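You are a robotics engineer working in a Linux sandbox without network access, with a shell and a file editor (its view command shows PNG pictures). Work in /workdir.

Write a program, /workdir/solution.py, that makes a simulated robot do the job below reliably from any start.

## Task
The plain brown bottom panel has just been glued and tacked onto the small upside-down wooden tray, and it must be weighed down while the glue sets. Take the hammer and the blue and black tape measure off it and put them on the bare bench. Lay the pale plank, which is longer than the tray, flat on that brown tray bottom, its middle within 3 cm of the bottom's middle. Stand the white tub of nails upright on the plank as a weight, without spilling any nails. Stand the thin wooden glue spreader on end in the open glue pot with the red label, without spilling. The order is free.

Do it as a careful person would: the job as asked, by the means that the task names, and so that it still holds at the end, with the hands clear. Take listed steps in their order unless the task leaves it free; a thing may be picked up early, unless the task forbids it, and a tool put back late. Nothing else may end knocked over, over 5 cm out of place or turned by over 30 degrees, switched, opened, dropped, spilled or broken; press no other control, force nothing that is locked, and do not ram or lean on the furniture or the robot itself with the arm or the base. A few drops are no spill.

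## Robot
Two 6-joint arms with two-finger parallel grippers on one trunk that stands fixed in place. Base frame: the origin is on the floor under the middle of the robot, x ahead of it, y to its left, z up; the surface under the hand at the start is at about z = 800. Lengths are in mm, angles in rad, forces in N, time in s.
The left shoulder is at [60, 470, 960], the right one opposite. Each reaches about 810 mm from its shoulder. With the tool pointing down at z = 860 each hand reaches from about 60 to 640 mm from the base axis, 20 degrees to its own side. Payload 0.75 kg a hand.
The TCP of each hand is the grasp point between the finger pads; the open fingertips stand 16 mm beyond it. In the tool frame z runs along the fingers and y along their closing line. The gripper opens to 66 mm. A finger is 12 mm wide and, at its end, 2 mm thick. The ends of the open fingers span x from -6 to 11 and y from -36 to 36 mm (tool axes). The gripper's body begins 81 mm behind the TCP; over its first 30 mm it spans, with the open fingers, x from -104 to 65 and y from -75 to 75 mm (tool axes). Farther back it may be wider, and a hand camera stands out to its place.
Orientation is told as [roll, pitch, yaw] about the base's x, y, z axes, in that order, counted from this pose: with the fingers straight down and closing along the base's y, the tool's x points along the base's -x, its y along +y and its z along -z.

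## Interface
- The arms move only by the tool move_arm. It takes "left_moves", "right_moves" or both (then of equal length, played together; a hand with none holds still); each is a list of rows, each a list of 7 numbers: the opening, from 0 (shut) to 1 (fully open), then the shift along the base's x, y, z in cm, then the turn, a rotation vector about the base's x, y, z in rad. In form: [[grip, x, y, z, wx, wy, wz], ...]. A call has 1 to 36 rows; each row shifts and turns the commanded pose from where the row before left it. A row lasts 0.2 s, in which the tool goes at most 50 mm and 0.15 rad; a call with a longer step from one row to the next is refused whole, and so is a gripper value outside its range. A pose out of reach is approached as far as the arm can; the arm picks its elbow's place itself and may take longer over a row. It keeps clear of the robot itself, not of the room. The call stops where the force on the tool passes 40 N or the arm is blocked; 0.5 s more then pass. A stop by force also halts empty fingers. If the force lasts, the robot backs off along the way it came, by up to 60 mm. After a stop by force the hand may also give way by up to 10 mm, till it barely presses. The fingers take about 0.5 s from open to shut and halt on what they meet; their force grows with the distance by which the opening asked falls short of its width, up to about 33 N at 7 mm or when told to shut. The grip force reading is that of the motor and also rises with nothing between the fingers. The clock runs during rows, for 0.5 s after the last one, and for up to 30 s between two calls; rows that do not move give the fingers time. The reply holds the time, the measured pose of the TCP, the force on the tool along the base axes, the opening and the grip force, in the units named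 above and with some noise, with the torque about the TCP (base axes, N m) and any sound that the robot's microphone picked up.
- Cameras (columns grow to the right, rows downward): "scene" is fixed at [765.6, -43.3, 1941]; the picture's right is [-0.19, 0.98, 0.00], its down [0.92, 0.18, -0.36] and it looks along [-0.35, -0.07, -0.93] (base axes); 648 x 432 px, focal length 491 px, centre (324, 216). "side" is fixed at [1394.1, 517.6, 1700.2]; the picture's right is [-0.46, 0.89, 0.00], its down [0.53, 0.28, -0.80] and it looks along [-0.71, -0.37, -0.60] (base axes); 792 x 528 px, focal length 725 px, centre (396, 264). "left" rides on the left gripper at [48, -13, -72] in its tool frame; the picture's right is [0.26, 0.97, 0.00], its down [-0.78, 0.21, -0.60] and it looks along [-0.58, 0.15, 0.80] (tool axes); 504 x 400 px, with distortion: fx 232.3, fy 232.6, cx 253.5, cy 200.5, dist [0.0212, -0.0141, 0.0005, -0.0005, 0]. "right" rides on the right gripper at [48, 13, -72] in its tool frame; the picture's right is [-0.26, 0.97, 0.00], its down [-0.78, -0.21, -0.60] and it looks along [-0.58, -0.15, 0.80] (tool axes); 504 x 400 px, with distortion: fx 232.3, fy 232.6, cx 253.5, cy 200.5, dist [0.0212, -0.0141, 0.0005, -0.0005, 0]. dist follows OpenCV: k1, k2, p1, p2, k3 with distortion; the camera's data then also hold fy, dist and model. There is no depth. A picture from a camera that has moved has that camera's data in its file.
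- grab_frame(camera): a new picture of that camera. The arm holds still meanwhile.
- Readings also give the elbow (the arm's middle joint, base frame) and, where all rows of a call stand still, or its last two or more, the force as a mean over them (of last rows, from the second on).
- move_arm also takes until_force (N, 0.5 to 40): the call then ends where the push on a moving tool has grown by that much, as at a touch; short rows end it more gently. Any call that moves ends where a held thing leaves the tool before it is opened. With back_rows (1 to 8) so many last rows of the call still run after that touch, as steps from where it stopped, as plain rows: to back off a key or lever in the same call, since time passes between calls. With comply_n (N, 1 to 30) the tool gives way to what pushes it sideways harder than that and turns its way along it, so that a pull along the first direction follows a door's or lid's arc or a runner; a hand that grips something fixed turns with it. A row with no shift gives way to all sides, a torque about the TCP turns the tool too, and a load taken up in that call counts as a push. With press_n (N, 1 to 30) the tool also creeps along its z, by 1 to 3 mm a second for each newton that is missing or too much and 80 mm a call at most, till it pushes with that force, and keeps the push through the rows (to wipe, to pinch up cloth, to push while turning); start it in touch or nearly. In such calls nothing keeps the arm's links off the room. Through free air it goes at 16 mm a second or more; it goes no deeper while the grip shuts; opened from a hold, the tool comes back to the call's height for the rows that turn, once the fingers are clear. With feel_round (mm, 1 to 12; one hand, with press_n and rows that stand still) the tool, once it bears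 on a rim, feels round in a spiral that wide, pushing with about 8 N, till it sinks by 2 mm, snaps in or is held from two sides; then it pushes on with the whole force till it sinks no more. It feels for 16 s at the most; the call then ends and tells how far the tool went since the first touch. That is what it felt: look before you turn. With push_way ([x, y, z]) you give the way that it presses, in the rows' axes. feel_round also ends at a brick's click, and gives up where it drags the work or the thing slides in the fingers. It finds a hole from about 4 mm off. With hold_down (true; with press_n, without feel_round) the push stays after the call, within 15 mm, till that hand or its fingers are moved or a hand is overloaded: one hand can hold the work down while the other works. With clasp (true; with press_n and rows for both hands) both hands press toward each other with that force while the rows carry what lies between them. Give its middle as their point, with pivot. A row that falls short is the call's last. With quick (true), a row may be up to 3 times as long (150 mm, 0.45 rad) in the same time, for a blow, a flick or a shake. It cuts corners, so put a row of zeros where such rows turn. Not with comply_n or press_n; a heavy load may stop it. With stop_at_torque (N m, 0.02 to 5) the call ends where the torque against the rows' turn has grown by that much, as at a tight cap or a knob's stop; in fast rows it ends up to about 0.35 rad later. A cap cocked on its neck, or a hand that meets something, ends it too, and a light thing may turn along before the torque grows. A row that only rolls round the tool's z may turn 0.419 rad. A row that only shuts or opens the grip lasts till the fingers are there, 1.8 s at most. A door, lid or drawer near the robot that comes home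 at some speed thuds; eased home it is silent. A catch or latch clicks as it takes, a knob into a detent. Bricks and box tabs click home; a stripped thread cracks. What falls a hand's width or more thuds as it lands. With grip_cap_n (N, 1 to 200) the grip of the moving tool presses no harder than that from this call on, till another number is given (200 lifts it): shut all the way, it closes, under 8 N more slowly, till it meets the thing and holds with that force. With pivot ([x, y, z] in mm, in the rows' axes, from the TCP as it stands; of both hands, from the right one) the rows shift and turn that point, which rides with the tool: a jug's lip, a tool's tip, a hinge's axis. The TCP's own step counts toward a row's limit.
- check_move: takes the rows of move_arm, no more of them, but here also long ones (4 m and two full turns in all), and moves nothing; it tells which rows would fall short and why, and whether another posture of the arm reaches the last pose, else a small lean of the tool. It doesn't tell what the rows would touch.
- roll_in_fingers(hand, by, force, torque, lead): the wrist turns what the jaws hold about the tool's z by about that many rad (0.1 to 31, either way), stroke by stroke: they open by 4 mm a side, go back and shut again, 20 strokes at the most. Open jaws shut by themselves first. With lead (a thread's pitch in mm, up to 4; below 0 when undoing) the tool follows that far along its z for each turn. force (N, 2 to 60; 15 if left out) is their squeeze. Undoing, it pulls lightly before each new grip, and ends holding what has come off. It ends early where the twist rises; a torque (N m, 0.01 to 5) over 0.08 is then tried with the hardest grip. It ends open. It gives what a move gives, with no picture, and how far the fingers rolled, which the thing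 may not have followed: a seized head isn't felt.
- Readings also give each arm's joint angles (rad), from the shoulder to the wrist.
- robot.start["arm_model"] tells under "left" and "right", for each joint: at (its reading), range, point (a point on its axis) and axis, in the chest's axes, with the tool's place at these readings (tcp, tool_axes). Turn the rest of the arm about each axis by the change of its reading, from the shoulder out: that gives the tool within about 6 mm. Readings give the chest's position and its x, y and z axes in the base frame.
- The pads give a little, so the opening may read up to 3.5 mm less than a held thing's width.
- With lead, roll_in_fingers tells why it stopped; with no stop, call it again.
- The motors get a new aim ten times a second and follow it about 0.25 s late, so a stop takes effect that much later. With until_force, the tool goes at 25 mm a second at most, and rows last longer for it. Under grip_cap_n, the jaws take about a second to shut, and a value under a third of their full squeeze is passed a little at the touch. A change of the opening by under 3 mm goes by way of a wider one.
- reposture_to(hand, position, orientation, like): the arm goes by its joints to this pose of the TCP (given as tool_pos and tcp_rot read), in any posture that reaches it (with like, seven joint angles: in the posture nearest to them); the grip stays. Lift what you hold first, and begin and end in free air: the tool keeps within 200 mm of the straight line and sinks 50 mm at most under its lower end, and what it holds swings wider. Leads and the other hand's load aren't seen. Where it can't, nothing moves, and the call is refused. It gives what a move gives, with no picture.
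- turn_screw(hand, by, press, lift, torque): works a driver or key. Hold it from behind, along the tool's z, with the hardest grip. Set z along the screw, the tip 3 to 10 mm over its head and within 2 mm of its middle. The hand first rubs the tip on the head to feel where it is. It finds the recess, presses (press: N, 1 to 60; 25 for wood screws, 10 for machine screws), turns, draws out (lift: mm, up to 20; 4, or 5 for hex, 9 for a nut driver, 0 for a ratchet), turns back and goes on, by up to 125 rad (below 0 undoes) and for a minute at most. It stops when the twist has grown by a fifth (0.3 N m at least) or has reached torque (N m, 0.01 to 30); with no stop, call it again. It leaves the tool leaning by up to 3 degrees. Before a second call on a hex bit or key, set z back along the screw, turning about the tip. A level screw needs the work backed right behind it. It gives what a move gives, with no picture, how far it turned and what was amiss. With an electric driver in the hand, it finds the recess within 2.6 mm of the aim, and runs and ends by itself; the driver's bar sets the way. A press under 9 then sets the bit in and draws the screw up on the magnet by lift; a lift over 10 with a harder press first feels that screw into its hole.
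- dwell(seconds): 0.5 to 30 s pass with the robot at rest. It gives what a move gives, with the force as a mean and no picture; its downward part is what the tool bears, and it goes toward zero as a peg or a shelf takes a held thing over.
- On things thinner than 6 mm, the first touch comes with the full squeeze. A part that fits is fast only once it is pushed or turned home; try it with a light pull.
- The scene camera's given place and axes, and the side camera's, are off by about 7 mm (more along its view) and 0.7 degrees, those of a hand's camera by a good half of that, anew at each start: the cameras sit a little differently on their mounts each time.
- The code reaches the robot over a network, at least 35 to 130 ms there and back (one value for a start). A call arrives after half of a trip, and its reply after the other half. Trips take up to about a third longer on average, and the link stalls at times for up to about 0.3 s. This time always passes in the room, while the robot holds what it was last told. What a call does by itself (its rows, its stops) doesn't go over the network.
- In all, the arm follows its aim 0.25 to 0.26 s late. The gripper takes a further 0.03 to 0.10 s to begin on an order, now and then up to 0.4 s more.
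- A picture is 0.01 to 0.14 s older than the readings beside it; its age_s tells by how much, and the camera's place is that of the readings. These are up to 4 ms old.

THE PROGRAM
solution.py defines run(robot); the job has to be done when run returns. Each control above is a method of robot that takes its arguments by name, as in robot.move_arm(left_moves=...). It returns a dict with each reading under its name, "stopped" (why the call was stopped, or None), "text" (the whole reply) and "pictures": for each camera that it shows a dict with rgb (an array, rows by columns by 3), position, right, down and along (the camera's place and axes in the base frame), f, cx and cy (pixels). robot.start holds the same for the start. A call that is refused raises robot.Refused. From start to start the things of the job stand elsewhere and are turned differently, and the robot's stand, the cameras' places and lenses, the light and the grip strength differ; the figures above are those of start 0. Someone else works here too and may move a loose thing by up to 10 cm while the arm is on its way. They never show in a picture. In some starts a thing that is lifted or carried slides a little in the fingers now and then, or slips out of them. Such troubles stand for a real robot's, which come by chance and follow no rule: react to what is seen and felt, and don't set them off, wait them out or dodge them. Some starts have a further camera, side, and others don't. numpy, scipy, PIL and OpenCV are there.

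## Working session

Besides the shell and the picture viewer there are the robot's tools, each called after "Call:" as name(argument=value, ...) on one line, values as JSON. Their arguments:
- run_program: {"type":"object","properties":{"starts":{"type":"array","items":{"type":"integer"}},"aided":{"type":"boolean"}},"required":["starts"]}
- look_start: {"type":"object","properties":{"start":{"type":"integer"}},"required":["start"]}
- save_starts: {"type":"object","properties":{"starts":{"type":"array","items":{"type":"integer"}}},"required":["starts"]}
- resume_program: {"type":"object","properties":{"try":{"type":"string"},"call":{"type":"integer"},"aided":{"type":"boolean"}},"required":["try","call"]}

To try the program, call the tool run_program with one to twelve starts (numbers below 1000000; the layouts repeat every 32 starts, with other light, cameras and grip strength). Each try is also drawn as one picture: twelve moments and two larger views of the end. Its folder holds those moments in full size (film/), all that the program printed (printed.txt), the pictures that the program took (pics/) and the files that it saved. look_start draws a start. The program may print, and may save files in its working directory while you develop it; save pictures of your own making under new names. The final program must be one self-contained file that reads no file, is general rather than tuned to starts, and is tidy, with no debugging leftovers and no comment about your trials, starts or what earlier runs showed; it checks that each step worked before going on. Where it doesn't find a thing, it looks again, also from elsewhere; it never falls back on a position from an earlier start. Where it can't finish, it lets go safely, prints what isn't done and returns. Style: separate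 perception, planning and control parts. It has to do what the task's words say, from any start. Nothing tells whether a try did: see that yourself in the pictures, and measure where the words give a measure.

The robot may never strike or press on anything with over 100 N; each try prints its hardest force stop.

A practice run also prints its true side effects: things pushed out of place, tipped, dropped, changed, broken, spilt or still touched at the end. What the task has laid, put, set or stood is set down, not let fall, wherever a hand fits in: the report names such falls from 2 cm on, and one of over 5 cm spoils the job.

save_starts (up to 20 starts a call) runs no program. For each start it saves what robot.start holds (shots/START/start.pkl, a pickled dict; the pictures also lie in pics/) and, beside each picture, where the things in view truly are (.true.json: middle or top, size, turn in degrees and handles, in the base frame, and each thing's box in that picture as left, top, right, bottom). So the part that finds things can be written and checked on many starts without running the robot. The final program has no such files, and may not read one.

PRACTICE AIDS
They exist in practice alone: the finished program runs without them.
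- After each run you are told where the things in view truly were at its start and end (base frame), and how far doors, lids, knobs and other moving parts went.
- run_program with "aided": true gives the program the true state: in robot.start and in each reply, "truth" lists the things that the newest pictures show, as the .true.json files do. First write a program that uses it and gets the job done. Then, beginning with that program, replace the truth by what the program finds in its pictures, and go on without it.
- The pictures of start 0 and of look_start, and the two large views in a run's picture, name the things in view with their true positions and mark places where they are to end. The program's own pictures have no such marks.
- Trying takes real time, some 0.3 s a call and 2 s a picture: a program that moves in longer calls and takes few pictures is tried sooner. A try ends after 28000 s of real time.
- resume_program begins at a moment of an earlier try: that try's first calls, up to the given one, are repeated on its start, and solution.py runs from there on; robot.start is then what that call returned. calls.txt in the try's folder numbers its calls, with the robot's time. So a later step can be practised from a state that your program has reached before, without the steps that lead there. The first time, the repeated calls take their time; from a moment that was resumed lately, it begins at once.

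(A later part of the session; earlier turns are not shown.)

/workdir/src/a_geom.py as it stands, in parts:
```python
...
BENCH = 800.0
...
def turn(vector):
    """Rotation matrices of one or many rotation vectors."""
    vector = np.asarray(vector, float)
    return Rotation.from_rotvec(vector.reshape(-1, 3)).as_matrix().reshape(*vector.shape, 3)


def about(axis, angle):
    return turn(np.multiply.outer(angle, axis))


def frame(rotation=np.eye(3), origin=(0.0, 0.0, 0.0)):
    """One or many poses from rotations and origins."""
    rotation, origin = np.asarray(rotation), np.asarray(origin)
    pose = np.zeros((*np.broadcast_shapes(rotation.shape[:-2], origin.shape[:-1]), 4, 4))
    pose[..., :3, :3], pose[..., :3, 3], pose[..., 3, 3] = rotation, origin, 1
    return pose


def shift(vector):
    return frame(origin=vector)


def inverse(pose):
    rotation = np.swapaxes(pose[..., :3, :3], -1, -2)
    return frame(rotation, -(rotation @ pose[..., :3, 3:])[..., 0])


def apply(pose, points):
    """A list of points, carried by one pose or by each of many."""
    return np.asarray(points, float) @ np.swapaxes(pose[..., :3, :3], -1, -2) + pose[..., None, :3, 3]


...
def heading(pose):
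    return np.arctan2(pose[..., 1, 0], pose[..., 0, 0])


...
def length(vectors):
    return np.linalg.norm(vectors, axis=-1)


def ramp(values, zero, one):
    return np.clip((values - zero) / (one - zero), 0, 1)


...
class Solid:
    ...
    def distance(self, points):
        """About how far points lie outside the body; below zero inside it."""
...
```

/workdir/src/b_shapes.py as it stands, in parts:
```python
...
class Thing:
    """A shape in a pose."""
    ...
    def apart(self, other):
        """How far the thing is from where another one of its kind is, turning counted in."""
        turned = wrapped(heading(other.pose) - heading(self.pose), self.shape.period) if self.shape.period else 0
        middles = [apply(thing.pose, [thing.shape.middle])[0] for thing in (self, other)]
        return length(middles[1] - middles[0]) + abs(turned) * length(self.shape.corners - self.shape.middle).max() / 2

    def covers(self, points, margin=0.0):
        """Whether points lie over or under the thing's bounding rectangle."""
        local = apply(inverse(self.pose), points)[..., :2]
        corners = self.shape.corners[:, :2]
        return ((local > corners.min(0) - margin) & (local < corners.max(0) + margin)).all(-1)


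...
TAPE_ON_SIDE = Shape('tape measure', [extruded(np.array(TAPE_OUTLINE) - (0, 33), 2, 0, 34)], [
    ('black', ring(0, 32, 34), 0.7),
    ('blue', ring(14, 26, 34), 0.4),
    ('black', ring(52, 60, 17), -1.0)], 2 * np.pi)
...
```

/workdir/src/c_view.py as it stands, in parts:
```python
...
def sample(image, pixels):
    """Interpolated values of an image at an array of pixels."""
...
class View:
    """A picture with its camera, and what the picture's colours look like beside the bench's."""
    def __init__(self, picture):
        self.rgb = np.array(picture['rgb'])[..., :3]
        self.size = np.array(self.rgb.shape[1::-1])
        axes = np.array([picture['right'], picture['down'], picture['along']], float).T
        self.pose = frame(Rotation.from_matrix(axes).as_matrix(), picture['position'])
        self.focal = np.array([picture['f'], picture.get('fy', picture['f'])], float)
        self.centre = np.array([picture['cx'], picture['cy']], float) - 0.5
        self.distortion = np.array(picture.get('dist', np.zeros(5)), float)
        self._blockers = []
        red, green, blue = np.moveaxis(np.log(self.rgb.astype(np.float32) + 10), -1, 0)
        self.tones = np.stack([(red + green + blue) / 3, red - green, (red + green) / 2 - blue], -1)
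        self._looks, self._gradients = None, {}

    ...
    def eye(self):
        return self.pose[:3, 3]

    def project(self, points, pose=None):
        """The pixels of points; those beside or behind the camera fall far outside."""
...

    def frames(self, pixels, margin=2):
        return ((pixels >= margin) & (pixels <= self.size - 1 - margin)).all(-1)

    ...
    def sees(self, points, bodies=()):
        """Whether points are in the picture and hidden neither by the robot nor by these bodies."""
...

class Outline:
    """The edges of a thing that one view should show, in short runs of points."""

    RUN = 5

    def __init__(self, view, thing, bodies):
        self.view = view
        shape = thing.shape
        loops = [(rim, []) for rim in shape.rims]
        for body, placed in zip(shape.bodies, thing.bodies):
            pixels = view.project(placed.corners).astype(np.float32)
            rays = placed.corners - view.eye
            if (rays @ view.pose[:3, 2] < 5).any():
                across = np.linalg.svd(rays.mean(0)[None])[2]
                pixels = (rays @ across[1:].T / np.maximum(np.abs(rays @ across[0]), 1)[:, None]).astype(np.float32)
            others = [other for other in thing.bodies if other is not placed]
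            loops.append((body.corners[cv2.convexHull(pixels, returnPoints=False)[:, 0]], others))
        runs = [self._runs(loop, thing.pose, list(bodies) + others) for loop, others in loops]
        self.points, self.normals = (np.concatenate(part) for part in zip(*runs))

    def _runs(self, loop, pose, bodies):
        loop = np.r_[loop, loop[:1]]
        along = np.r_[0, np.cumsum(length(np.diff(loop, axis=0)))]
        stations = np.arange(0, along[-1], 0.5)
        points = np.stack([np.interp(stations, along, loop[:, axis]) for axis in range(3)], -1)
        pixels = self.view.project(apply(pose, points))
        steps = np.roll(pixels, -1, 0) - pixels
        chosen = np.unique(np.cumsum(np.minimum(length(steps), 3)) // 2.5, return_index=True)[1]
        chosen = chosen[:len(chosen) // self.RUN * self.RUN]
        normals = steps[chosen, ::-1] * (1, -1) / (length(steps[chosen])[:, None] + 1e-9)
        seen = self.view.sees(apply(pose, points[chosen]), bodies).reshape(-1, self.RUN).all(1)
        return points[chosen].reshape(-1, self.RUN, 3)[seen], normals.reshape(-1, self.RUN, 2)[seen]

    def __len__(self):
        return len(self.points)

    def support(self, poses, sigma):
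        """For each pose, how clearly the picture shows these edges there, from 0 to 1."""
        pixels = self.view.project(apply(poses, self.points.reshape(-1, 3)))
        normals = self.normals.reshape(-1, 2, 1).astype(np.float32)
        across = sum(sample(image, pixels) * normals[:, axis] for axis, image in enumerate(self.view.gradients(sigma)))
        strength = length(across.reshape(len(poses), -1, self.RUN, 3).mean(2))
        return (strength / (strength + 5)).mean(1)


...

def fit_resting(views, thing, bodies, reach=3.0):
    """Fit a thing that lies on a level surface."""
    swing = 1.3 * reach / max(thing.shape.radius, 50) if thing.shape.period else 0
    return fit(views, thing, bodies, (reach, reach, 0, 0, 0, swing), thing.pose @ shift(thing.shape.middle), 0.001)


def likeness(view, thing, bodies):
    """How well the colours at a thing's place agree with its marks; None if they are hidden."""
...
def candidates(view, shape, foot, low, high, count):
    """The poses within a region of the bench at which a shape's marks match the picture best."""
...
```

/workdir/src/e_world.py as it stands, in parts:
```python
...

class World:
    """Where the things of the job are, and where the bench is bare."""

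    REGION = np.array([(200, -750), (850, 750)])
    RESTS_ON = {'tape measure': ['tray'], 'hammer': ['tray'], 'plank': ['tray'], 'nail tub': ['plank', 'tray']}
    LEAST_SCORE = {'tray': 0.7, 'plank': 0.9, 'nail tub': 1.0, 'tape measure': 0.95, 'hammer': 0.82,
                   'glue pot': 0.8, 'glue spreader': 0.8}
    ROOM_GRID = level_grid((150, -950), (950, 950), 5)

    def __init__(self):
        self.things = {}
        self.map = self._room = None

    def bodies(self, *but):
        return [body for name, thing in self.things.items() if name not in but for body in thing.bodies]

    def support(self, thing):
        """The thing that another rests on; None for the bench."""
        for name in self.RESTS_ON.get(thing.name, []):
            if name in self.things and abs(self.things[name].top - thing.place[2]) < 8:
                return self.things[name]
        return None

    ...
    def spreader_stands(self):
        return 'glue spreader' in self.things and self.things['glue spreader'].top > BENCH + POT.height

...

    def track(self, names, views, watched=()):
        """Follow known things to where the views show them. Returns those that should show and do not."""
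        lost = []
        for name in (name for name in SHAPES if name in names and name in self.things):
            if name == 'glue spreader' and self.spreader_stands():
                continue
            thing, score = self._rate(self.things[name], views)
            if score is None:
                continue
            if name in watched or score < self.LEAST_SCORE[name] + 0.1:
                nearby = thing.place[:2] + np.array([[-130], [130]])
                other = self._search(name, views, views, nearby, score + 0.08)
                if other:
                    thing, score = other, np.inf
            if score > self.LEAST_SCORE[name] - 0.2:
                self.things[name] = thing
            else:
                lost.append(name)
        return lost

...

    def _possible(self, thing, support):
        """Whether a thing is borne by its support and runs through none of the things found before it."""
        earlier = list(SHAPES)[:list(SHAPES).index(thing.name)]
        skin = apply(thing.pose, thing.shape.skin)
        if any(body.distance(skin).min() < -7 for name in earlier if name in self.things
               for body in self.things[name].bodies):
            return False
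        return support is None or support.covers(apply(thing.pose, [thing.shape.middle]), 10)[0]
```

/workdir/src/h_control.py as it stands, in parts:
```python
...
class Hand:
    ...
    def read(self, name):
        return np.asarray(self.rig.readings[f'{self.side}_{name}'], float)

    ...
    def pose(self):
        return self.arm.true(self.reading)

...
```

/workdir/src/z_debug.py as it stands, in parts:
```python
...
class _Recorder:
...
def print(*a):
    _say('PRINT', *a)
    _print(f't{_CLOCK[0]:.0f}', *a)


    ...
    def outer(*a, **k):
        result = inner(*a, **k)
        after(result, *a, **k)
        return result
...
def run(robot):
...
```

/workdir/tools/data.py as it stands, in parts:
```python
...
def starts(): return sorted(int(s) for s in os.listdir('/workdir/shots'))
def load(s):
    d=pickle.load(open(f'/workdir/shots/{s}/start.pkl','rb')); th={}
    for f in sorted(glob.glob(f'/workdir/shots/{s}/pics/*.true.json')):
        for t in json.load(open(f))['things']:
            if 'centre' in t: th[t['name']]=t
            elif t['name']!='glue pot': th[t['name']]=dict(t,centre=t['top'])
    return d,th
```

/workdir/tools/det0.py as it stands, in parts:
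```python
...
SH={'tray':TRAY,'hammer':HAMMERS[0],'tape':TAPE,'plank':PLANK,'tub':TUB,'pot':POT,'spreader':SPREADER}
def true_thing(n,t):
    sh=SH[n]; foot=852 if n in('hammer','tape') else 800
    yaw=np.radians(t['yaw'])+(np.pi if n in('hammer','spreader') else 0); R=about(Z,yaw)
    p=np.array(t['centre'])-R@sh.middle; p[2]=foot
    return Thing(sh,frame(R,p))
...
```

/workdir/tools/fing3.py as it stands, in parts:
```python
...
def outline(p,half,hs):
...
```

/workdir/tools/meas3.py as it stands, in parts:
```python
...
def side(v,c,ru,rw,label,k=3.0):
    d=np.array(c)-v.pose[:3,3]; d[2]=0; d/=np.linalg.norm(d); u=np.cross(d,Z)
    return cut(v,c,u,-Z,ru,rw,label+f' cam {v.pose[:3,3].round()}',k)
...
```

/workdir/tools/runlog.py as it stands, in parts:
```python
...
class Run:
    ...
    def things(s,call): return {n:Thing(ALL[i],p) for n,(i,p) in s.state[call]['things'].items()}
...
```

```bash
cd /workdir && cp -r src /tmp/src_v1 && python3 - <<'E'
p='src/c_view.py'; s=open(p).read()
s=s.replace("""        self._blockers = []
""","""        self.range = np.inf
        self._blockers = []
""")
s=s.replace('''    def frames(self, pixels, margin=2):''','''    def trust(self, place):
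        """How much the view counts at a place: not at all beyond the range for which its pose is good."""
        return ramp(length(place - self.eye) / self.range, 1.0, 0.7)

    def frames(self, pixels, margin=2):''')
a=s.index("class Outline:"); b=s.index("def fit_resting")
s=s[:a]+'''class Outline:
    """The edges of a thing that one view should show, in short runs of points."""

    RUN = 5

    def __init__(self, view, thing, bodies):
        self.view = view
        loops = [(rim, []) for rim in thing.shape.rims]
        for body, placed in zip(thing.shape.bodies, thing.bodies):
            loops.append((body.corners[self._silhouette(placed)], [own for own in thing.bodies if own is not placed]))
        runs = [self._runs(loop, thing.pose, [*bodies, *own]) for loop, own in loops]
        points, normals, seen = (np.concatenate(part) for part in zip(*runs))
        self.points, self.normals = points[seen], normals[seen].astype(np.float32)
        self.weight = seen.mean() * view.trust(apply(thing.pose, [thing.shape.middle])[0]) if seen.sum() > 1 else 0.0

    def _silhouette(self, body):
        """Which corners of a body outline it, in order."""
        rays = body.corners - self.view.eye
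        axes = np.linalg.svd((rays / length(rays)[:, None]).mean(0)[None])[2]
        flat = rays @ axes[1:].T / np.maximum(np.abs(rays @ axes[0]), 1)[:, None]
        return cv2.convexHull(flat.astype(np.float32), returnPoints=False)[:, 0]

    def _runs(self, loop, pose, bodies):
        loop = np.r_[loop, loop[:1]]
        along = np.r_[0, np.cumsum(length(np.diff(loop, axis=0)))]
        stations = np.arange(0, along[-1], 0.5)
        points = np.stack([np.interp(stations, along, loop[:, axis]) for axis in range(3)], -1)
        pixels = self.view.project(apply(pose, points))
        steps = np.roll(pixels, -1, 0) - pixels
        chosen = np.unique(np.cumsum(np.clip(length(steps) / 2.5, 0.03, 0.18)) // 1, return_index=True)[1]
        chosen = chosen[:len(chosen) // self.RUN * self.RUN].reshape(-1, self.RUN)
        normals = steps[chosen, ::-1] * (1, -1) / (length(steps[chosen])[..., None] + 1e-9)
        seen = self.view.sees(apply(pose, points[chosen.ravel()]), bodies).reshape(chosen.shape).all(1)
        return points[chosen], normals, seen

    def _strength(self, pixels, sigma):
        """The mean gradient across each run, for sets of pixels."""
        gradients = self.view.gradients(sigma)
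        return length(sum(sample(gradients[axis], pixels) * self.normals[..., axis, None] for axis in (0, 1)).mean(-2))

    def _scale(self, pose):
        """Pixels to the millimetre, for each run."""
        return self.view.focal[0] / np.maximum((apply(pose, self.points.mean(1)) - self.view.eye) @ self.view.pose[:3, 2], 20)

    def support(self, poses, sigma):
        """For each pose, how strong the picture's edges are there, from 0 to 1."""
        pixels = self.view.project(apply(poses, self.points.reshape(-1, 3))).reshape(len(poses), -1, self.RUN, 2)
        strength = self._strength(pixels, sigma * (2 if np.median(self._scale(poses[0])) > 1.5 else 1))
        return (strength / (strength + 5)).mean(1)

    def clarity(self, pose):
        """The share of the runs on which an edge stands out from what lies to either side."""
        offsets = np.multiply.outer(np.arange(-12, 13), np.maximum(0.75 * self._scale(pose), 0.5))
        pixels = self.view.project(apply(pose, self.points)) + offsets[..., None, None] * self.normals
        strength = self._strength(pixels, 1.0)
        peak = strength[10:15].max(0)
        return np.mean(ramp(peak, 2, 4) * ramp(peak / (np.median(strength, 0) + 0.7), 1, 2)
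                       * ramp(peak / (strength[6:19].max(0) + 1e-6), 0.5, 0.9))


def outlines(views, thing, bodies):
    return [outline for outline in (Outline(view, thing, bodies) for view in views) if outline.weight]


def edge_evidence(views, thing, bodies):
    """How clearly the views show a thing's edges, from 0 to 1, and how many whole outlines that rests on."""
    seen = outlines(views, thing, bodies)
    weight = sum(outline.weight for outline in seen)
    return sum(outline.weight * outline.clarity(thing.pose) for outline in seen) / (weight + 1e-9), weight


def fit(views, thing, bodies, spread, pivot, stiffness=0.001):
    """Move a thing till its outline lies best on the edges in the views.

    spread gives the range of the search along and about the axes of the pivot.
    """
    random = np.random.default_rng(0)
    spread = np.array(spread, float)
    relative = inverse(pivot) @ thing.pose
    best, scatter = np.zeros(6), np.diag(spread ** 2)
    for stage, sigma in enumerate((2.0, 2.0, 1.0, 1.0, 1.0, 1.0)):
        if stage % 2 == 0:
            seen = outlines(views, thing, bodies)
            if not seen:
                break
        count = 25 * np.count_nonzero(spread) * (3 if stage == 0 else 1)
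        steps = np.r_[best[None], random.multivariate_normal(best, scatter, count)]
        poses = pivot @ frame(turn(steps[:, 3:]), steps[:, :3]) @ relative
        supports = np.average([each.support(poses, sigma) for each in seen], 0, [each.weight for each in seen])
        order = np.argsort(stiffness * ((steps / (spread + 1e-9)) ** 2).sum(1) - supports)[:10]
        best = steps[order[0]]
        scatter = (steps[order] - best).T @ (steps[order] - best) / 12 + np.diag((0.03 * spread) ** 2)
        thing = Thing(thing.shape, poses[order[0]])
    return thing


'''+s[b:]
s=s.replace("thing.pose @ shift(thing.shape.middle), 0.001)","thing.pose @ shift(thing.shape.middle))")
open(p,'w').write(s)

p='src/e_world.py'; s=open(p).read()
a=s.index("    def track(self"); b=s.index("    def _possible")
s=s[:a]+'''    def drop(self, name):
        """Note that a thing has fallen out of the hand: it lies somewhere below where it was."""
        thing = self.things[name]
        middle = apply(thing.pose, [thing.shape.middle])[0]
        self.things[name] = Thing(thing.shape, frame(about(Z, heading(thing.pose)), (*middle[:2], BENCH)) @ shift(-thing.shape.middle * (1, 1, 0)))
        self.lost.add(name)
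        self.fallen.add(name)

    def track(self, names, views, watched=()):
        """Follow known things to where the views show them, and note as lost those that should show and do not.

        Things that are watched are fitted anew and sought nearby even where they seem to be in place.
        """
        for name in (name for name in SHAPES if name in names and name in self.things and name not in self.lost):
            if name == 'glue spreader' and self.spreader_stands():
                continue
            known = self._rate(self.things[name], views)
            if known.weight < 0.15 or (name not in watched and known.edges > 0.6):
                continue
            refitted = self._rate(self._refit(known.thing, views), views)
            if refitted.edges > max(known.edges - (0.03 if name in watched else -0.1), 0.55):
                known = refitted
            other = self._search(name, views, self._around(known.thing, 130), known.thing)
            if other and other.merit > known.merit + 0.06 * known.weight and (known.doubtful or other.thing.overlaps(known.thing)):
                known = other
            self.things[name] = known.thing
            if known.edges < 0.42 and known.weight > 0.4:
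                self.lost.add(name)

    def find(self, names, views):
        """Seek things: near where they last were, or all over the bench if they have not been seen yet."""
        for name in (name for name in SHAPES if name in names):
            region = self._around(self.things[name], 220) if name in self.things else self.REGION
            found = self._search(name, views, region)
            if found:
                self.things[name] = found.thing
                self.lost.discard(name)
            elif name in self.things:
                self.lost.add(name)

    def _around(self, thing, reach):
        return thing.place[:2] + np.array([[-reach], [reach]])

    def _in_front(self, thing):
        """The bodies that may hide a part of a thing."""
        return [body for body in self.bodies(thing.name, *self.lost) if body.high[2] > thing.place[2] + 3]

    def _refit(self, thing, views):
        return fit_resting(views, thing, self._in_front(thing))

    def _rate(self, thing, views):
        bodies = self._in_front(thing)
        colours = [likeness(view, thing, bodies) for view in views if view.trust(thing.place)]
        return Rating(thing, *edge_evidence(views, thing, bodies), max((c for c in colours if c is not None), default=None))

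    def _guesses(self, name, views, region):
        supports = [self.things[other] for other in self.RESTS_ON.get(name, []) if other in self.things]
        for view, shape, support in product(views, SHAPES[name], [None] + supports):
            low, high = np.clip(region, view.eye[:2] - view.range, view.eye[:2] + view.range)
            if support:
                low = np.maximum(low, support.bodies[0].low[:2] - shape.radius / 2)
                high = np.minimum(high, support.bodies[0].high[:2] + shape.radius / 2)
            if (high - low > 6).all():
                poses = candidates(view, shape, support.top if support else BENCH, low, high, 4)
                yield from (Thing(shape, pose) for pose in poses)

    def _slid(self, thing, views):
        """A long thing, moved along itself to where its ends show best."""
        if thing.shape.radius < 100:
            return thing
        bodies = self._in_front(thing)
        slid = [Thing(thing.shape, thing.pose @ shift(step * X)) for step in sorted(range(-105, 106, 7), key=abs)]
        evidence = np.array([edge_evidence(views, each, bodies) for each in slid])
        return slid[np.argmax((evidence[:, 0] - 0.45) * evidence[:, 1])]

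    def _search(self, name, views, region, known=None):
        """The rating of the likeliest place of a thing within a region; None if none is good enough."""
        guesses = [*self._guesses(name, views, region), *([self._slid(known, views)] if known else [])]
        ratings = [self._rate(self._refit(guess, views), views) for guess in guesses if self._possible(guess, 12)]
        best = max((each for each in ratings if each.good and self._possible(each.thing, 7)), key=lambda each: each.merit, default=None)
        return best

    def _possible(self, thing, overlap):
        """Whether a thing is borne by what is under it and runs through none of the things found before it."""
        earlier = [name for name in list(SHAPES)[:list(SHAPES).index(thing.name)] if name in self.things and name not in self.lost]
        skin = apply(thing.pose, thing.shape.skin)
        if any(body.distance(skin).min() < -overlap for name in earlier for body in self.things[name].bodies):
            return False
        return thing.place[2] < BENCH + 5 or self.support(thing) is not None
'''
s=s.replace('''            if name in self.things and abs(self.things[name].top - thing.place[2]) < 8:
                return self.things[name]
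''','''            base = self.things.get(name)
            if base and abs(base.top - thing.place[2]) < 8 and base.covers(apply(thing.pose, [thing.shape.middle]), 12)[0]:
                return base
''')
s=s.replace('''    LEAST_SCORE = {'tray': 0.7, 'plank': 0.9, 'nail tub': 1.0, 'tape measure': 0.95, 'hammer': 0.82,
                   'glue pot': 0.8, 'glue spreader': 0.8}
''','')
s=s.replace('''class World:
''','''class Rating(NamedTuple):
    """What the views say of a thing in a certain place."""
    thing: Thing
    edges: float          # how clearly its outline shows
    weight: float         # how much of its outline is in view, summed over the views
    colours: float        # how well its colours agree; None if they are hidden

    @property
    def surplus(self):
        least = LEAST_SCORE[self.thing.name]
        return self.edges + (least - 0.6 if self.colours is None else self.colours / 2) - least

    @property
    def good(self):
        return self.colours is not None and self.surplus > 0 and self.edges > 0.45 and self.weight > 0.3

    @property
    def doubtful(self):
        return self.surplus < 0.1

    @property
    def merit(self):
        return (self.surplus + 0.25) * self.weight


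LEAST_SCORE = {'tray': 0.8, 'plank': 1.0, 'nail tub': 1.05, 'tape measure': 0.95, 'hammer': 0.82,
               'glue pot': 0.8, 'glue spreader': 0.85}


class World:
''')
s=s.replace("        self.things = {}\n","        self.things, self.lost, self.fallen = {}, set(), set()\n")
open(p,'w').write(s)

p='src/b_shapes.py'; s=open(p).read()
s=s.replace('''    def covers(self, points, margin=0.0):''','''    def overlaps(self, other):
        return self.covers(apply(other.pose, other.shape.skin), 3).any()

    def covers(self, points, margin=0.0):''')
open(p,'w').write(s)
E
cat > tools/det1.py <<'E'
"""scene-only ratings of true and best false guesses over the saved starts"""
from runlog import *
def one(s):
    d,th=load(s); v=View(d['pictures']['scene']); out=[]
    dark=cv2.morphologyEx((v.rgb.max(2)<100).astype(np.uint8),cv2.MORPH_OPEN,np.ones((5,5)))
    n_,lab,st,_=cv2.connectedComponentsWithStats(dark); arm=(st[lab,4]>2500)&(lab>0); arm=cv2.dilate(arm.astype(np.uint8),np.ones((9,9))).astype(np.float32)
    T={SH[n].name:true_thing(n,th[NAMES[n]]) for n in SH if NAMES[n] in th}; w=World()
    for n in SHAPES:
        if n not in T: continue
        tt=T[n]; occ=sample(arm,v.project(apply(tt.pose,tt.shape.skin))).mean()
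        R=[w._rate(w._refit(g,[v]),[v]) for g in w._guesses(n,[v],w.REGION) if w._possible(g,12)]
        R=[r for r in R if r.colours is not None and w._possible(r.thing,7)]
        ok=lambda t:t.shape is not TAPE_ON_SIDE and t.apart(tt)<45 and abs(t.place[2]-tt.place[2])<5
        good=max((r for r in R if ok(r.thing)),key=lambda r:r.merit,default=None); bad=max((r for r in R if not ok(r.thing) and r.weight>0.3),key=lambda r:r.merit,default=None)
        w.things[n]=good.thing if good else tt
        f=lambda r:r and (r.edges,r.colours,r.weight,r.surplus,r.merit,*r.thing.place,r.thing.overlaps(tt))
        out.append((s,n,occ,f(good),f(bad)))
    return out
if __name__=='__main__':
    res=sum(Pool(2).map(one,starts()),[]); pc=lambda a:' '.join(f'{100*x:4.0f}' for x in np.percentile(a,[0,5,50,95,100]))
    for n in SHAPES:
        rr=[r for r in res if r[1]==n and r[2]<0.03]; miss=[r[0] for r in rr if not r[3]]; rr=[r for r in rr if r[3]]
        g=np.array([r[3] for r in rr]); wb=[r for r in rr if r[4]]; b=np.array([r[4] for r in wb]).reshape(-1,9)
        print(f'{n} n{len(rr)} missed {miss}\n  true edges {pc(g[:,0])} col {pc(g[:,1])} surplus {pc(g[:,3])}')
        far=b[b[:,8]==0]
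        if len(far): print(f'  else edges {pc(far[:,0])} col {pc(far[:,1])} surplus {pc(far[:,3])}')
        print('  worst',[(r[0],round(r[3][4]-r[4][4],2),*map(int,r[4][5:8]),bool(r[4][8])) for r in sorted(wb,key=lambda r:r[3][4]-r[4][4])[:3]])
E
cd tools; export OMP_NUM_THREADS=1; time python3 det1.py | sed 's/np.float64//g'
```

```text
tray n78 missed []
  true edges   57   63   78   91   93 col   41   61   77   84   85 surplus   16   19   35   51   55
  worst [(26, (0.21), 577, 6, 800, True), (48, (0.25), 526, 43, 800, True), (10, (0.27), 461, 12, 800, True)]
plank n26 missed []
  true edges   72   79  100  100  100 col   83   89   95   97   99 surplus   17   25   47   49   49
  worst [(26, (0.18), 421, -114, 800, True), (46, (0.21), 360, -150, 800, True), (30, (0.24), 401, -187, 800, True)]
nail tub n76 missed []
  true edges   90   99  100  100  100 col   91   96   99  100  100 surplus   30   42   45   45   45
  else edges   11   18   32   49   53 col   15   18   29   41   45 surplus  -83  -74  -58  -41  -34
  worst [(500028, (0.79), 340, -350, 820, False), (30, (0.8), 581, 86, 800, True), (500018, (0.8), 469, -134, 852, False)]
tape measure n83 missed []
  true edges   45   66   89  100  100 col   47   72   88   94   95 surplus   -3   12   37   49   51
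  else edges   60   68   85   99  100 col   42   47   58   70   74 surplus   -8    2   20   33   37
  worst [(500023, (-0.2), 580, 119, 800, False), (3, (-0.14), 376, 300, 800, False), (500031, (-0.09), 515, 368, 800, False)]
hammer n92 missed []
  true edges   62   74   85   95   96 col   54   67   91   98   99 surplus   11   33   46   59   61
  else edges   18   19   30   51   52 col   44   51   62   84   88 surplus  -36  -34  -18    6   12
  worst [(7, (0.2), 451, 78, 852, True), (500020, (0.27), 271, -336, 800, False), (500026, (0.29), 315, -432, 800, False)]
glue pot n40 missed []
  true edges   44   59   87  100  100 col   47   94  115  137  148 surplus  -13   26   65   86   94
  else edges   22   28   66   78   84 col   50   51   61   88   91 surplus  -27  -18   18   35   38
  worst [(17, (-0.5), 643, 433, 800, False), (500028, (-0.05), 693, 394, 800, False), (500033, (0.1), 648, 351, 800, False)]
glue spreader n78 missed []
  true edges   56   62   84   99  100 col   53   90  112  123  125 surplus   12   30   54   75   77
  else edges   21   26   38  100  100 col   49   52   73   96  104 surplus  -32  -32    5   59   62
  worst [(49, (-0.09), 544, -662, 800, False), (58, (-0.07), 596, -681, 800, False), (51, (0.05), 391, -677, 800, False)]
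real	6m24.116s
user	12m6.369s
sys	0m2.776s
```

```bash
cd /workdir && wc -l src/* && cat src/a_geom.py src/b_shapes.py
```

```text
  171 src/a_geom.py
  133 src/b_shapes.py
  287 src/c_view.py
  105 src/d_hand_view.py
  183 src/e_world.py
  106 src/f_arm.py
  360 src/g_plan.py
  191 src/h_control.py
  159 src/i_job.py
  110 src/z_debug.py
 1805 total
"""Weigh down a freshly glued tray bottom, and stand the glue spreader in its pot.

The hammer and the tape measure go from the tray to the bare bench, the plank onto the tray,
the nail tub onto the plank and the spreader into the glue pot.

Perception   finds each thing by its colours and fits its outline. All places are given in the
             frame of the scene camera's picture of the bench; the hand cameras are tied into
             that frame by the bench's own texture, which also shows where a hand truly is.
Planning     chooses the arm, the grasp, the place and clear paths from shape models.
Control      moves the soft arms in closed loop, and checks every grasp and every setting down.
Job          looks at the bench, does the next open step, and looks again.

Lengths are in mm and angles in rad; a pose is a 4 x 4 matrix.
"""
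from collections import Counter
from functools import partial
from itertools import islice, product
from typing import Callable, NamedTuple

import cv2
import numpy as np
from scipy import fft
from scipy.optimize import least_squares
from scipy.spatial import ConvexHull
from scipy.spatial.transform import Rotation

# ======================================================================================
# Geometry
# ======================================================================================

X, Y, Z = np.eye(3)
TOOL_DOWN = np.diag([-1.0, 1.0, -1.0])
BENCH = 800.0
STEP_SCALE = np.array([1, 1, 1, 0.004, 0.004, 0.004])


def turn(vector):
    """Rotation matrices of one or many rotation vectors."""
    vector = np.asarray(vector, float)
    return Rotation.from_rotvec(vector.reshape(-1, 3)).as_matrix().reshape(*vector.shape, 3)


def about(axis, angle):
    return turn(np.multiply.outer(angle, axis))


def frame(rotation=np.eye(3), origin=(0.0, 0.0, 0.0)):
    """One or many poses from rotations and origins."""
    rotation, origin = np.asarray(rotation), np.asarray(origin)
    pose = np.zeros((*np.broadcast_shapes(rotation.shape[:-2], origin.shape[:-1]), 4, 4))
    pose[..., :3, :3], pose[..., :3, 3], pose[..., 3, 3] = rotation, origin, 1
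    return pose


def shift(vector):
    return frame(origin=vector)


def inverse(pose):
    rotation = np.swapaxes(pose[..., :3, :3], -1, -2)
    return frame(rotation, -(rotation @ pose[..., :3, 3:])[..., 0])


def apply(pose, points):
    """A list of points, carried by one pose or by each of many."""
    return np.asarray(points, float) @ np.swapaxes(pose[..., :3, :3], -1, -2) + pose[..., None, :3, 3]


def difference(start, end):
    """The shift and the turn, in base axes, that lead from one pose to another."""
    rotation = end[..., :3, :3] @ np.swapaxes(start[..., :3, :3], -1, -2)
    vector = Rotation.from_matrix(rotation.reshape(-1, 3, 3)).as_rotvec().reshape(rotation.shape[:-1])
    return np.concatenate([end[..., :3, 3] - start[..., :3, 3], vector], -1)


def moved(pose, step):
    """A pose shifted, and turned about its own origin, in base axes."""
    step = np.asarray(step, float)
    return frame(turn(step[..., 3:]) @ pose[..., :3, :3], pose[..., :3, 3] + step[..., :3])


def blend(start, end, count):
    """Poses along the straight way from start to end, both included."""
    return moved(start, np.outer(np.linspace(0, 1, count), difference(start, end)))


def heading(pose):
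    return np.arctan2(pose[..., 1, 0], pose[..., 0, 0])


def wrapped(angle, period=2 * np.pi):
    return (angle + period / 2) % period - period / 2


def length(vectors):
    return np.linalg.norm(vectors, axis=-1)


def ramp(values, zero, one):
    return np.clip((values - zero) / (one - zero), 0, 1)


def box(x, y, z):
    return np.array(list(product(x, y, z)), float)


def circle(radius, height, count=36):
    angles = np.linspace(0, 2 * np.pi, count, endpoint=False)
    return np.c_[radius * np.cos(angles), radius * np.sin(angles), np.full(count, float(height))]


def rectangle(half_x, half_y, height):
    return np.array([(half_x * i, half_y * j, height) for i, j in ((1, 1), (-1, 1), (-1, -1), (1, -1))], float)


def patch(x, y, height, step=4.0):
    """Points that cover a level rectangle."""
    x, y = (np.linspace(low, high, int(round((high - low) / step)) + 1) for low, high in (x, y))
    return box(x, y, [height])


def band(half_x, half_y, height, width):
    """Points that cover a level strip round a rectangle."""
    points = patch((-half_x - width, half_x + width), (-half_y - width, half_y + width), height)
    return points[(np.abs(points[:, 0]) >= half_x) | (np.abs(points[:, 1]) >= half_y)]


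def ring(inner, outer, height):
    points = patch((-outer, outer), (-outer, outer), height, 3.0)
    radius = length(points[:, :2])
    return points[(radius >= inner) & (radius <= outer)]


class Solid:
    """A convex body."""

    def __init__(self, corners, planes=None):
        self.corners = np.asarray(corners, float)
        self.planes = np.unique(ConvexHull(corners).equations.round(4), axis=0) if planes is None else planes
        self.low, self.high = self.corners.min(0), self.corners.max(0)

    def at(self, pose):
        return Solid(apply(pose, self.corners), self.planes @ inverse(pose))

    def distance(self, points):
        """About how far points lie outside the body; below zero inside it."""
        points = np.asarray(points, float)
        result = length(np.maximum(np.maximum(self.low - points, points - self.high), 0))
        near = result < 40
        faces = (points[near] @ self.planes[:, :3].T + self.planes[:, 3]).max(-1)
        result[near] = np.where(result[near] > 0, np.maximum(faces, result[near]), faces)
        return result

    def hides(self, points, eye, margin):
        """Whether the body, grown by the margin, stands between each point and the eye."""
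        depth = points @ self.planes[:, :3].T + self.planes[:, 3] - margin
        slope = (eye - points) @ self.planes[:, :3].T
        crossing = -depth / np.where(np.abs(slope) < 1e-9, 1e-9, slope)
        enters = np.where(slope < 0, crossing, 0).max(1)
        leaves = np.where(slope >= 0, crossing, 1).min(1)
        return np.maximum(enters, 0) < np.minimum(leaves, 1)

    def skin(self, step):
        """Points spread along the body's edges and over its faces."""
        points = []
        for triangle in self.corners[ConvexHull(self.corners).simplices]:
            count = int(length(triangle - np.roll(triangle, 1, 0)).max() / step * 2) + 1
            weights = [(i, j, count - i - j) for i in range(count + 1) for j in range(count + 1 - i)]
            points.append(np.array(weights) @ triangle / count)
        points = np.concatenate([self.corners, *points])
        return points[np.unique(np.round(points / step), axis=0, return_index=True)[1]]
from a_geom import *


# ======================================================================================
# Models of the things and of the gripper
# ======================================================================================

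class Shape:
    """A kind of thing as it rests. Its origin lies in its foot, x runs along it and z up.

    bodies    convex parts
    marks     (look, points, weight): how level parts of it and of its surroundings look
    period    the turn about z after which it looks the same; 0 if it is round
    rims      closed lines that show as edges from above
    labels    marks on its sides
    """

    def __init__(self, name, bodies, marks, period, rims=(), labels=()):
        self.name, self.marks, self.period, self.rims, self.labels = name, marks, period, rims, labels
        self.bodies = [Solid(corners) for corners in bodies]
        self.corners = np.concatenate(bodies)
        self.skin = np.concatenate([body.skin(16) for body in self.bodies])
        self.middle = (self.corners.min(0) + self.corners.max(0)) / 2
        self.height = self.corners[:, 2].max()
        self.radius = length(self.corners[:, :2]).max()


class Thing:
    """A shape in a pose."""

    def __init__(self, shape, pose):
        self.shape, self.pose = shape, pose
        self.name = shape.name
        self.place = pose[:3, 3]
        self.bodies = [body.at(pose) for body in shape.bodies]
        self.top = max(body.high[2] for body in self.bodies)

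    def apart(self, other):
        """How far the thing is from where another one of its kind is, turning counted in."""
        turned = wrapped(heading(other.pose) - heading(self.pose), self.shape.period) if self.shape.period else 0
        middles = [apply(thing.pose, [thing.shape.middle])[0] for thing in (self, other)]
        return length(middles[1] - middles[0]) + abs(turned) * length(self.shape.corners - self.shape.middle).max() / 2

    def overlaps(self, other):
        return self.covers(apply(other.pose, other.shape.skin), 3).any()

    def covers(self, points, margin=0.0):
        """Whether points lie over or under the thing's bounding rectangle."""
        local = apply(inverse(self.pose), points)[..., :2]
        corners = self.shape.corners[:, :2]
        return ((local > corners.min(0) - margin) & (local < corners.max(0) + margin)).all(-1)


def extruded(outline, axis, low, high):
    return np.concatenate([np.insert(np.array(outline, float), axis, end, axis=1) for end in (low, high)])


def hammer_shape(side):
    head = [(-10.5, -40), (10.5, -40), (10.5, 22), (1.5, 56), (-1.5, 56), (-10.5, 22)]
    handle = [(-13.5, 7), (-8, 1), (8, 1), (13.5, 7), (13.5, 16), (8, 22), (-8, 22), (-13.5, 16)]
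    mirror = np.array([1, side, 1])
    return Shape('hammer', [extruded(head, 2, 1, 22) * mirror, extruded(handle, 0, 11, 208)], [
        ('steel', patch((-6, 6), (-34, 34), 22) * mirror, 0.7),
        ('steel', patch((20, 200), (-9, 9), 22), -0.6),
        ('steel', patch((-32, -22), (-34, 34), 12), -0.6),
        ('brown', patch((160, 202), (-8, 8), 22), 0.3)], 2 * np.pi)


TAPE_OUTLINE = [(-34, 0), (34, 0)] + [(34 * np.cos(a), 33 + 34 * np.sin(a)) for a in np.linspace(0, np.pi, 11)]
TUB_RIM, TUB_WALL, TUB_SLOPE = 72.0, 67.5, 0.22
POT_FLOOR = 5.0
SPREADER_TIP = np.array([103.5, 0, 4.5])

TRAY = Shape('tray', [box((-118.5, 118.5), (-75.5, 75.5), (0, 52))], [
    ('brown', patch((-112, 112), (-69, 69), 52), 1.2),
    ('brown', band(136, 93, 26, 12), -1.8)], np.pi, [rectangle(118.5, 75.5, 52)])
PLANK = Shape('plank', [box((-171.5, 171.5), (-27, 27), (0, 20))], [
    ('pale', patch((-166, 166), (-21, 21), 20), 1.0),
    ('pale', band(177, 33, 20, 8), -1.0)], np.pi, [rectangle(171.5, 27, 20)])
HAMMERS = [hammer_shape(1), hammer_shape(-1)]
TAPE = Shape('tape measure', [extruded(TAPE_OUTLINE, 1, -17, 17)], [
    ('black', patch((-28, 28), (-12, 12), 45), 0.9),
    ('blue', patch((-28, 28), (-18, 18), 45), 0.5),
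    ('black', band(44, 34, 33, 8), -1.0)], np.pi)
TAPE_ON_SIDE = Shape('tape measure', [extruded(np.array(TAPE_OUTLINE) - (0, 33), 2, 0, 34)], [
    ('black', ring(0, 32, 34), 0.7),
    ('blue', ring(14, 26, 34), 0.4),
    ('black', ring(52, 60, 17), -1.0)], 2 * np.pi)
TUB = Shape('nail tub', [np.r_[circle(55, 0), circle(TUB_RIM, 51), circle(TUB_RIM, 54)]], [
    ('grey', ring(0, 68, 54), 0.7),
    ('rough', ring(0, 32, 22), 0.3),
    ('grey', ring(82, 92, 54), -0.8)], 0, [circle(TUB_RIM, 53)])
POT = Shape('glue pot', [np.r_[circle(34.5, 0), circle(35.5, 116)]], [
    ('grey', ring(0, 30, 116), 0.6),
    ('line', circle(34.5, 116, 72), 1.2),
    ('line', ring(39, 44, 116), -0.6),
    ('line', ring(0, 30, 116), -0.6),
    ('rough', ring(0, 18, 116), -0.3)], 0, [circle(35, 116)],
    [('red', np.concatenate([circle(37.5, height) for height in range(20, 100, 8)]), 0.5)])
SPREADER = Shape('glue spreader', [extruded(
    [(-103.5, -7), (58, -8.5), (80, -9), (103.5, -3), (103.5, 3), (80, 9), (58, 8.5), (-103.5, 7)], 2, 1, 8)], [
    ('ridge', patch((-96, 96), (-3, 3), 7, 3), 1.0),
    ('ridge', patch((-96, 96), (11, 17), 4, 3), -0.5),
    ('ridge', patch((-96, 96), (-17, -11), 4, 3), -0.5),
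    ('whiter', patch((66, 96), (-3, 3), 8, 3), 0.7),
    ('whiter', patch((-96, 40), (-3, 3), 8, 3), -0.7),
    ('black', band(104, 8, 0, 10), -1.5),
    ('odd', band(114, 20, 0, 12), -1.2)], 2 * np.pi)
SHAPES = {'tray': [TRAY], 'plank': [PLANK], 'nail tub': [TUB], 'tape measure': [TAPE, TAPE_ON_SIDE],
          'hammer': HAMMERS, 'glue pot': [POT], 'glue spreader': [SPREADER]}

FULL_OPENING = 66.0
FINGERTIPS = np.array([3.4, 0, 16])
FINGER = Solid(np.r_[box((-1.5, 8.3), (0, 2.1), [16]), box((-20, 19), (5, 25), [-36])])
FINGER_ROOT = Solid(np.r_[box((-20, 19), (5, 25), [-36]), box((-24, 31), (3, 25), (-44, -58)),
                          box((-22, 22), (3, 24), [-81])])
PALM = [Solid(box((-28, 35), (-75, 75), (-105, -81))), Solid(box((-30, 30), (-30, 30), (-200, -105))),
        Solid(box((35, 65), (-28, 28), (-100, -66))), Solid(box((-106, -30), (-24, 24), (-140, -90)))]


def finger_bodies(opening):
    """The two fingers in the tool's frame."""
    sides = [frame(np.diag([1.0, side, 1.0]), side * opening / 2 * Y) for side in (1, -1)]
    return [body.at(side) for side in sides for body in (FINGER, FINGER_ROOT)]


FINGER_SKIN = np.r_[FINGER.skin(7), FINGER_ROOT.skin(14)]
PALM_SKIN = np.concatenate([body.skin(20) for body in PALM])
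FURNITURE = [Solid(box((200, 1700), (-1300, 1300), (700, BENCH))), Solid(box((-200, 203), (-640, 640), (700, 835)))]


def finger_skin(opening):
    return np.concatenate([(FINGER_SKIN + opening / 2 * Y) * (1, side, 1) for side in (1, -1)])
```

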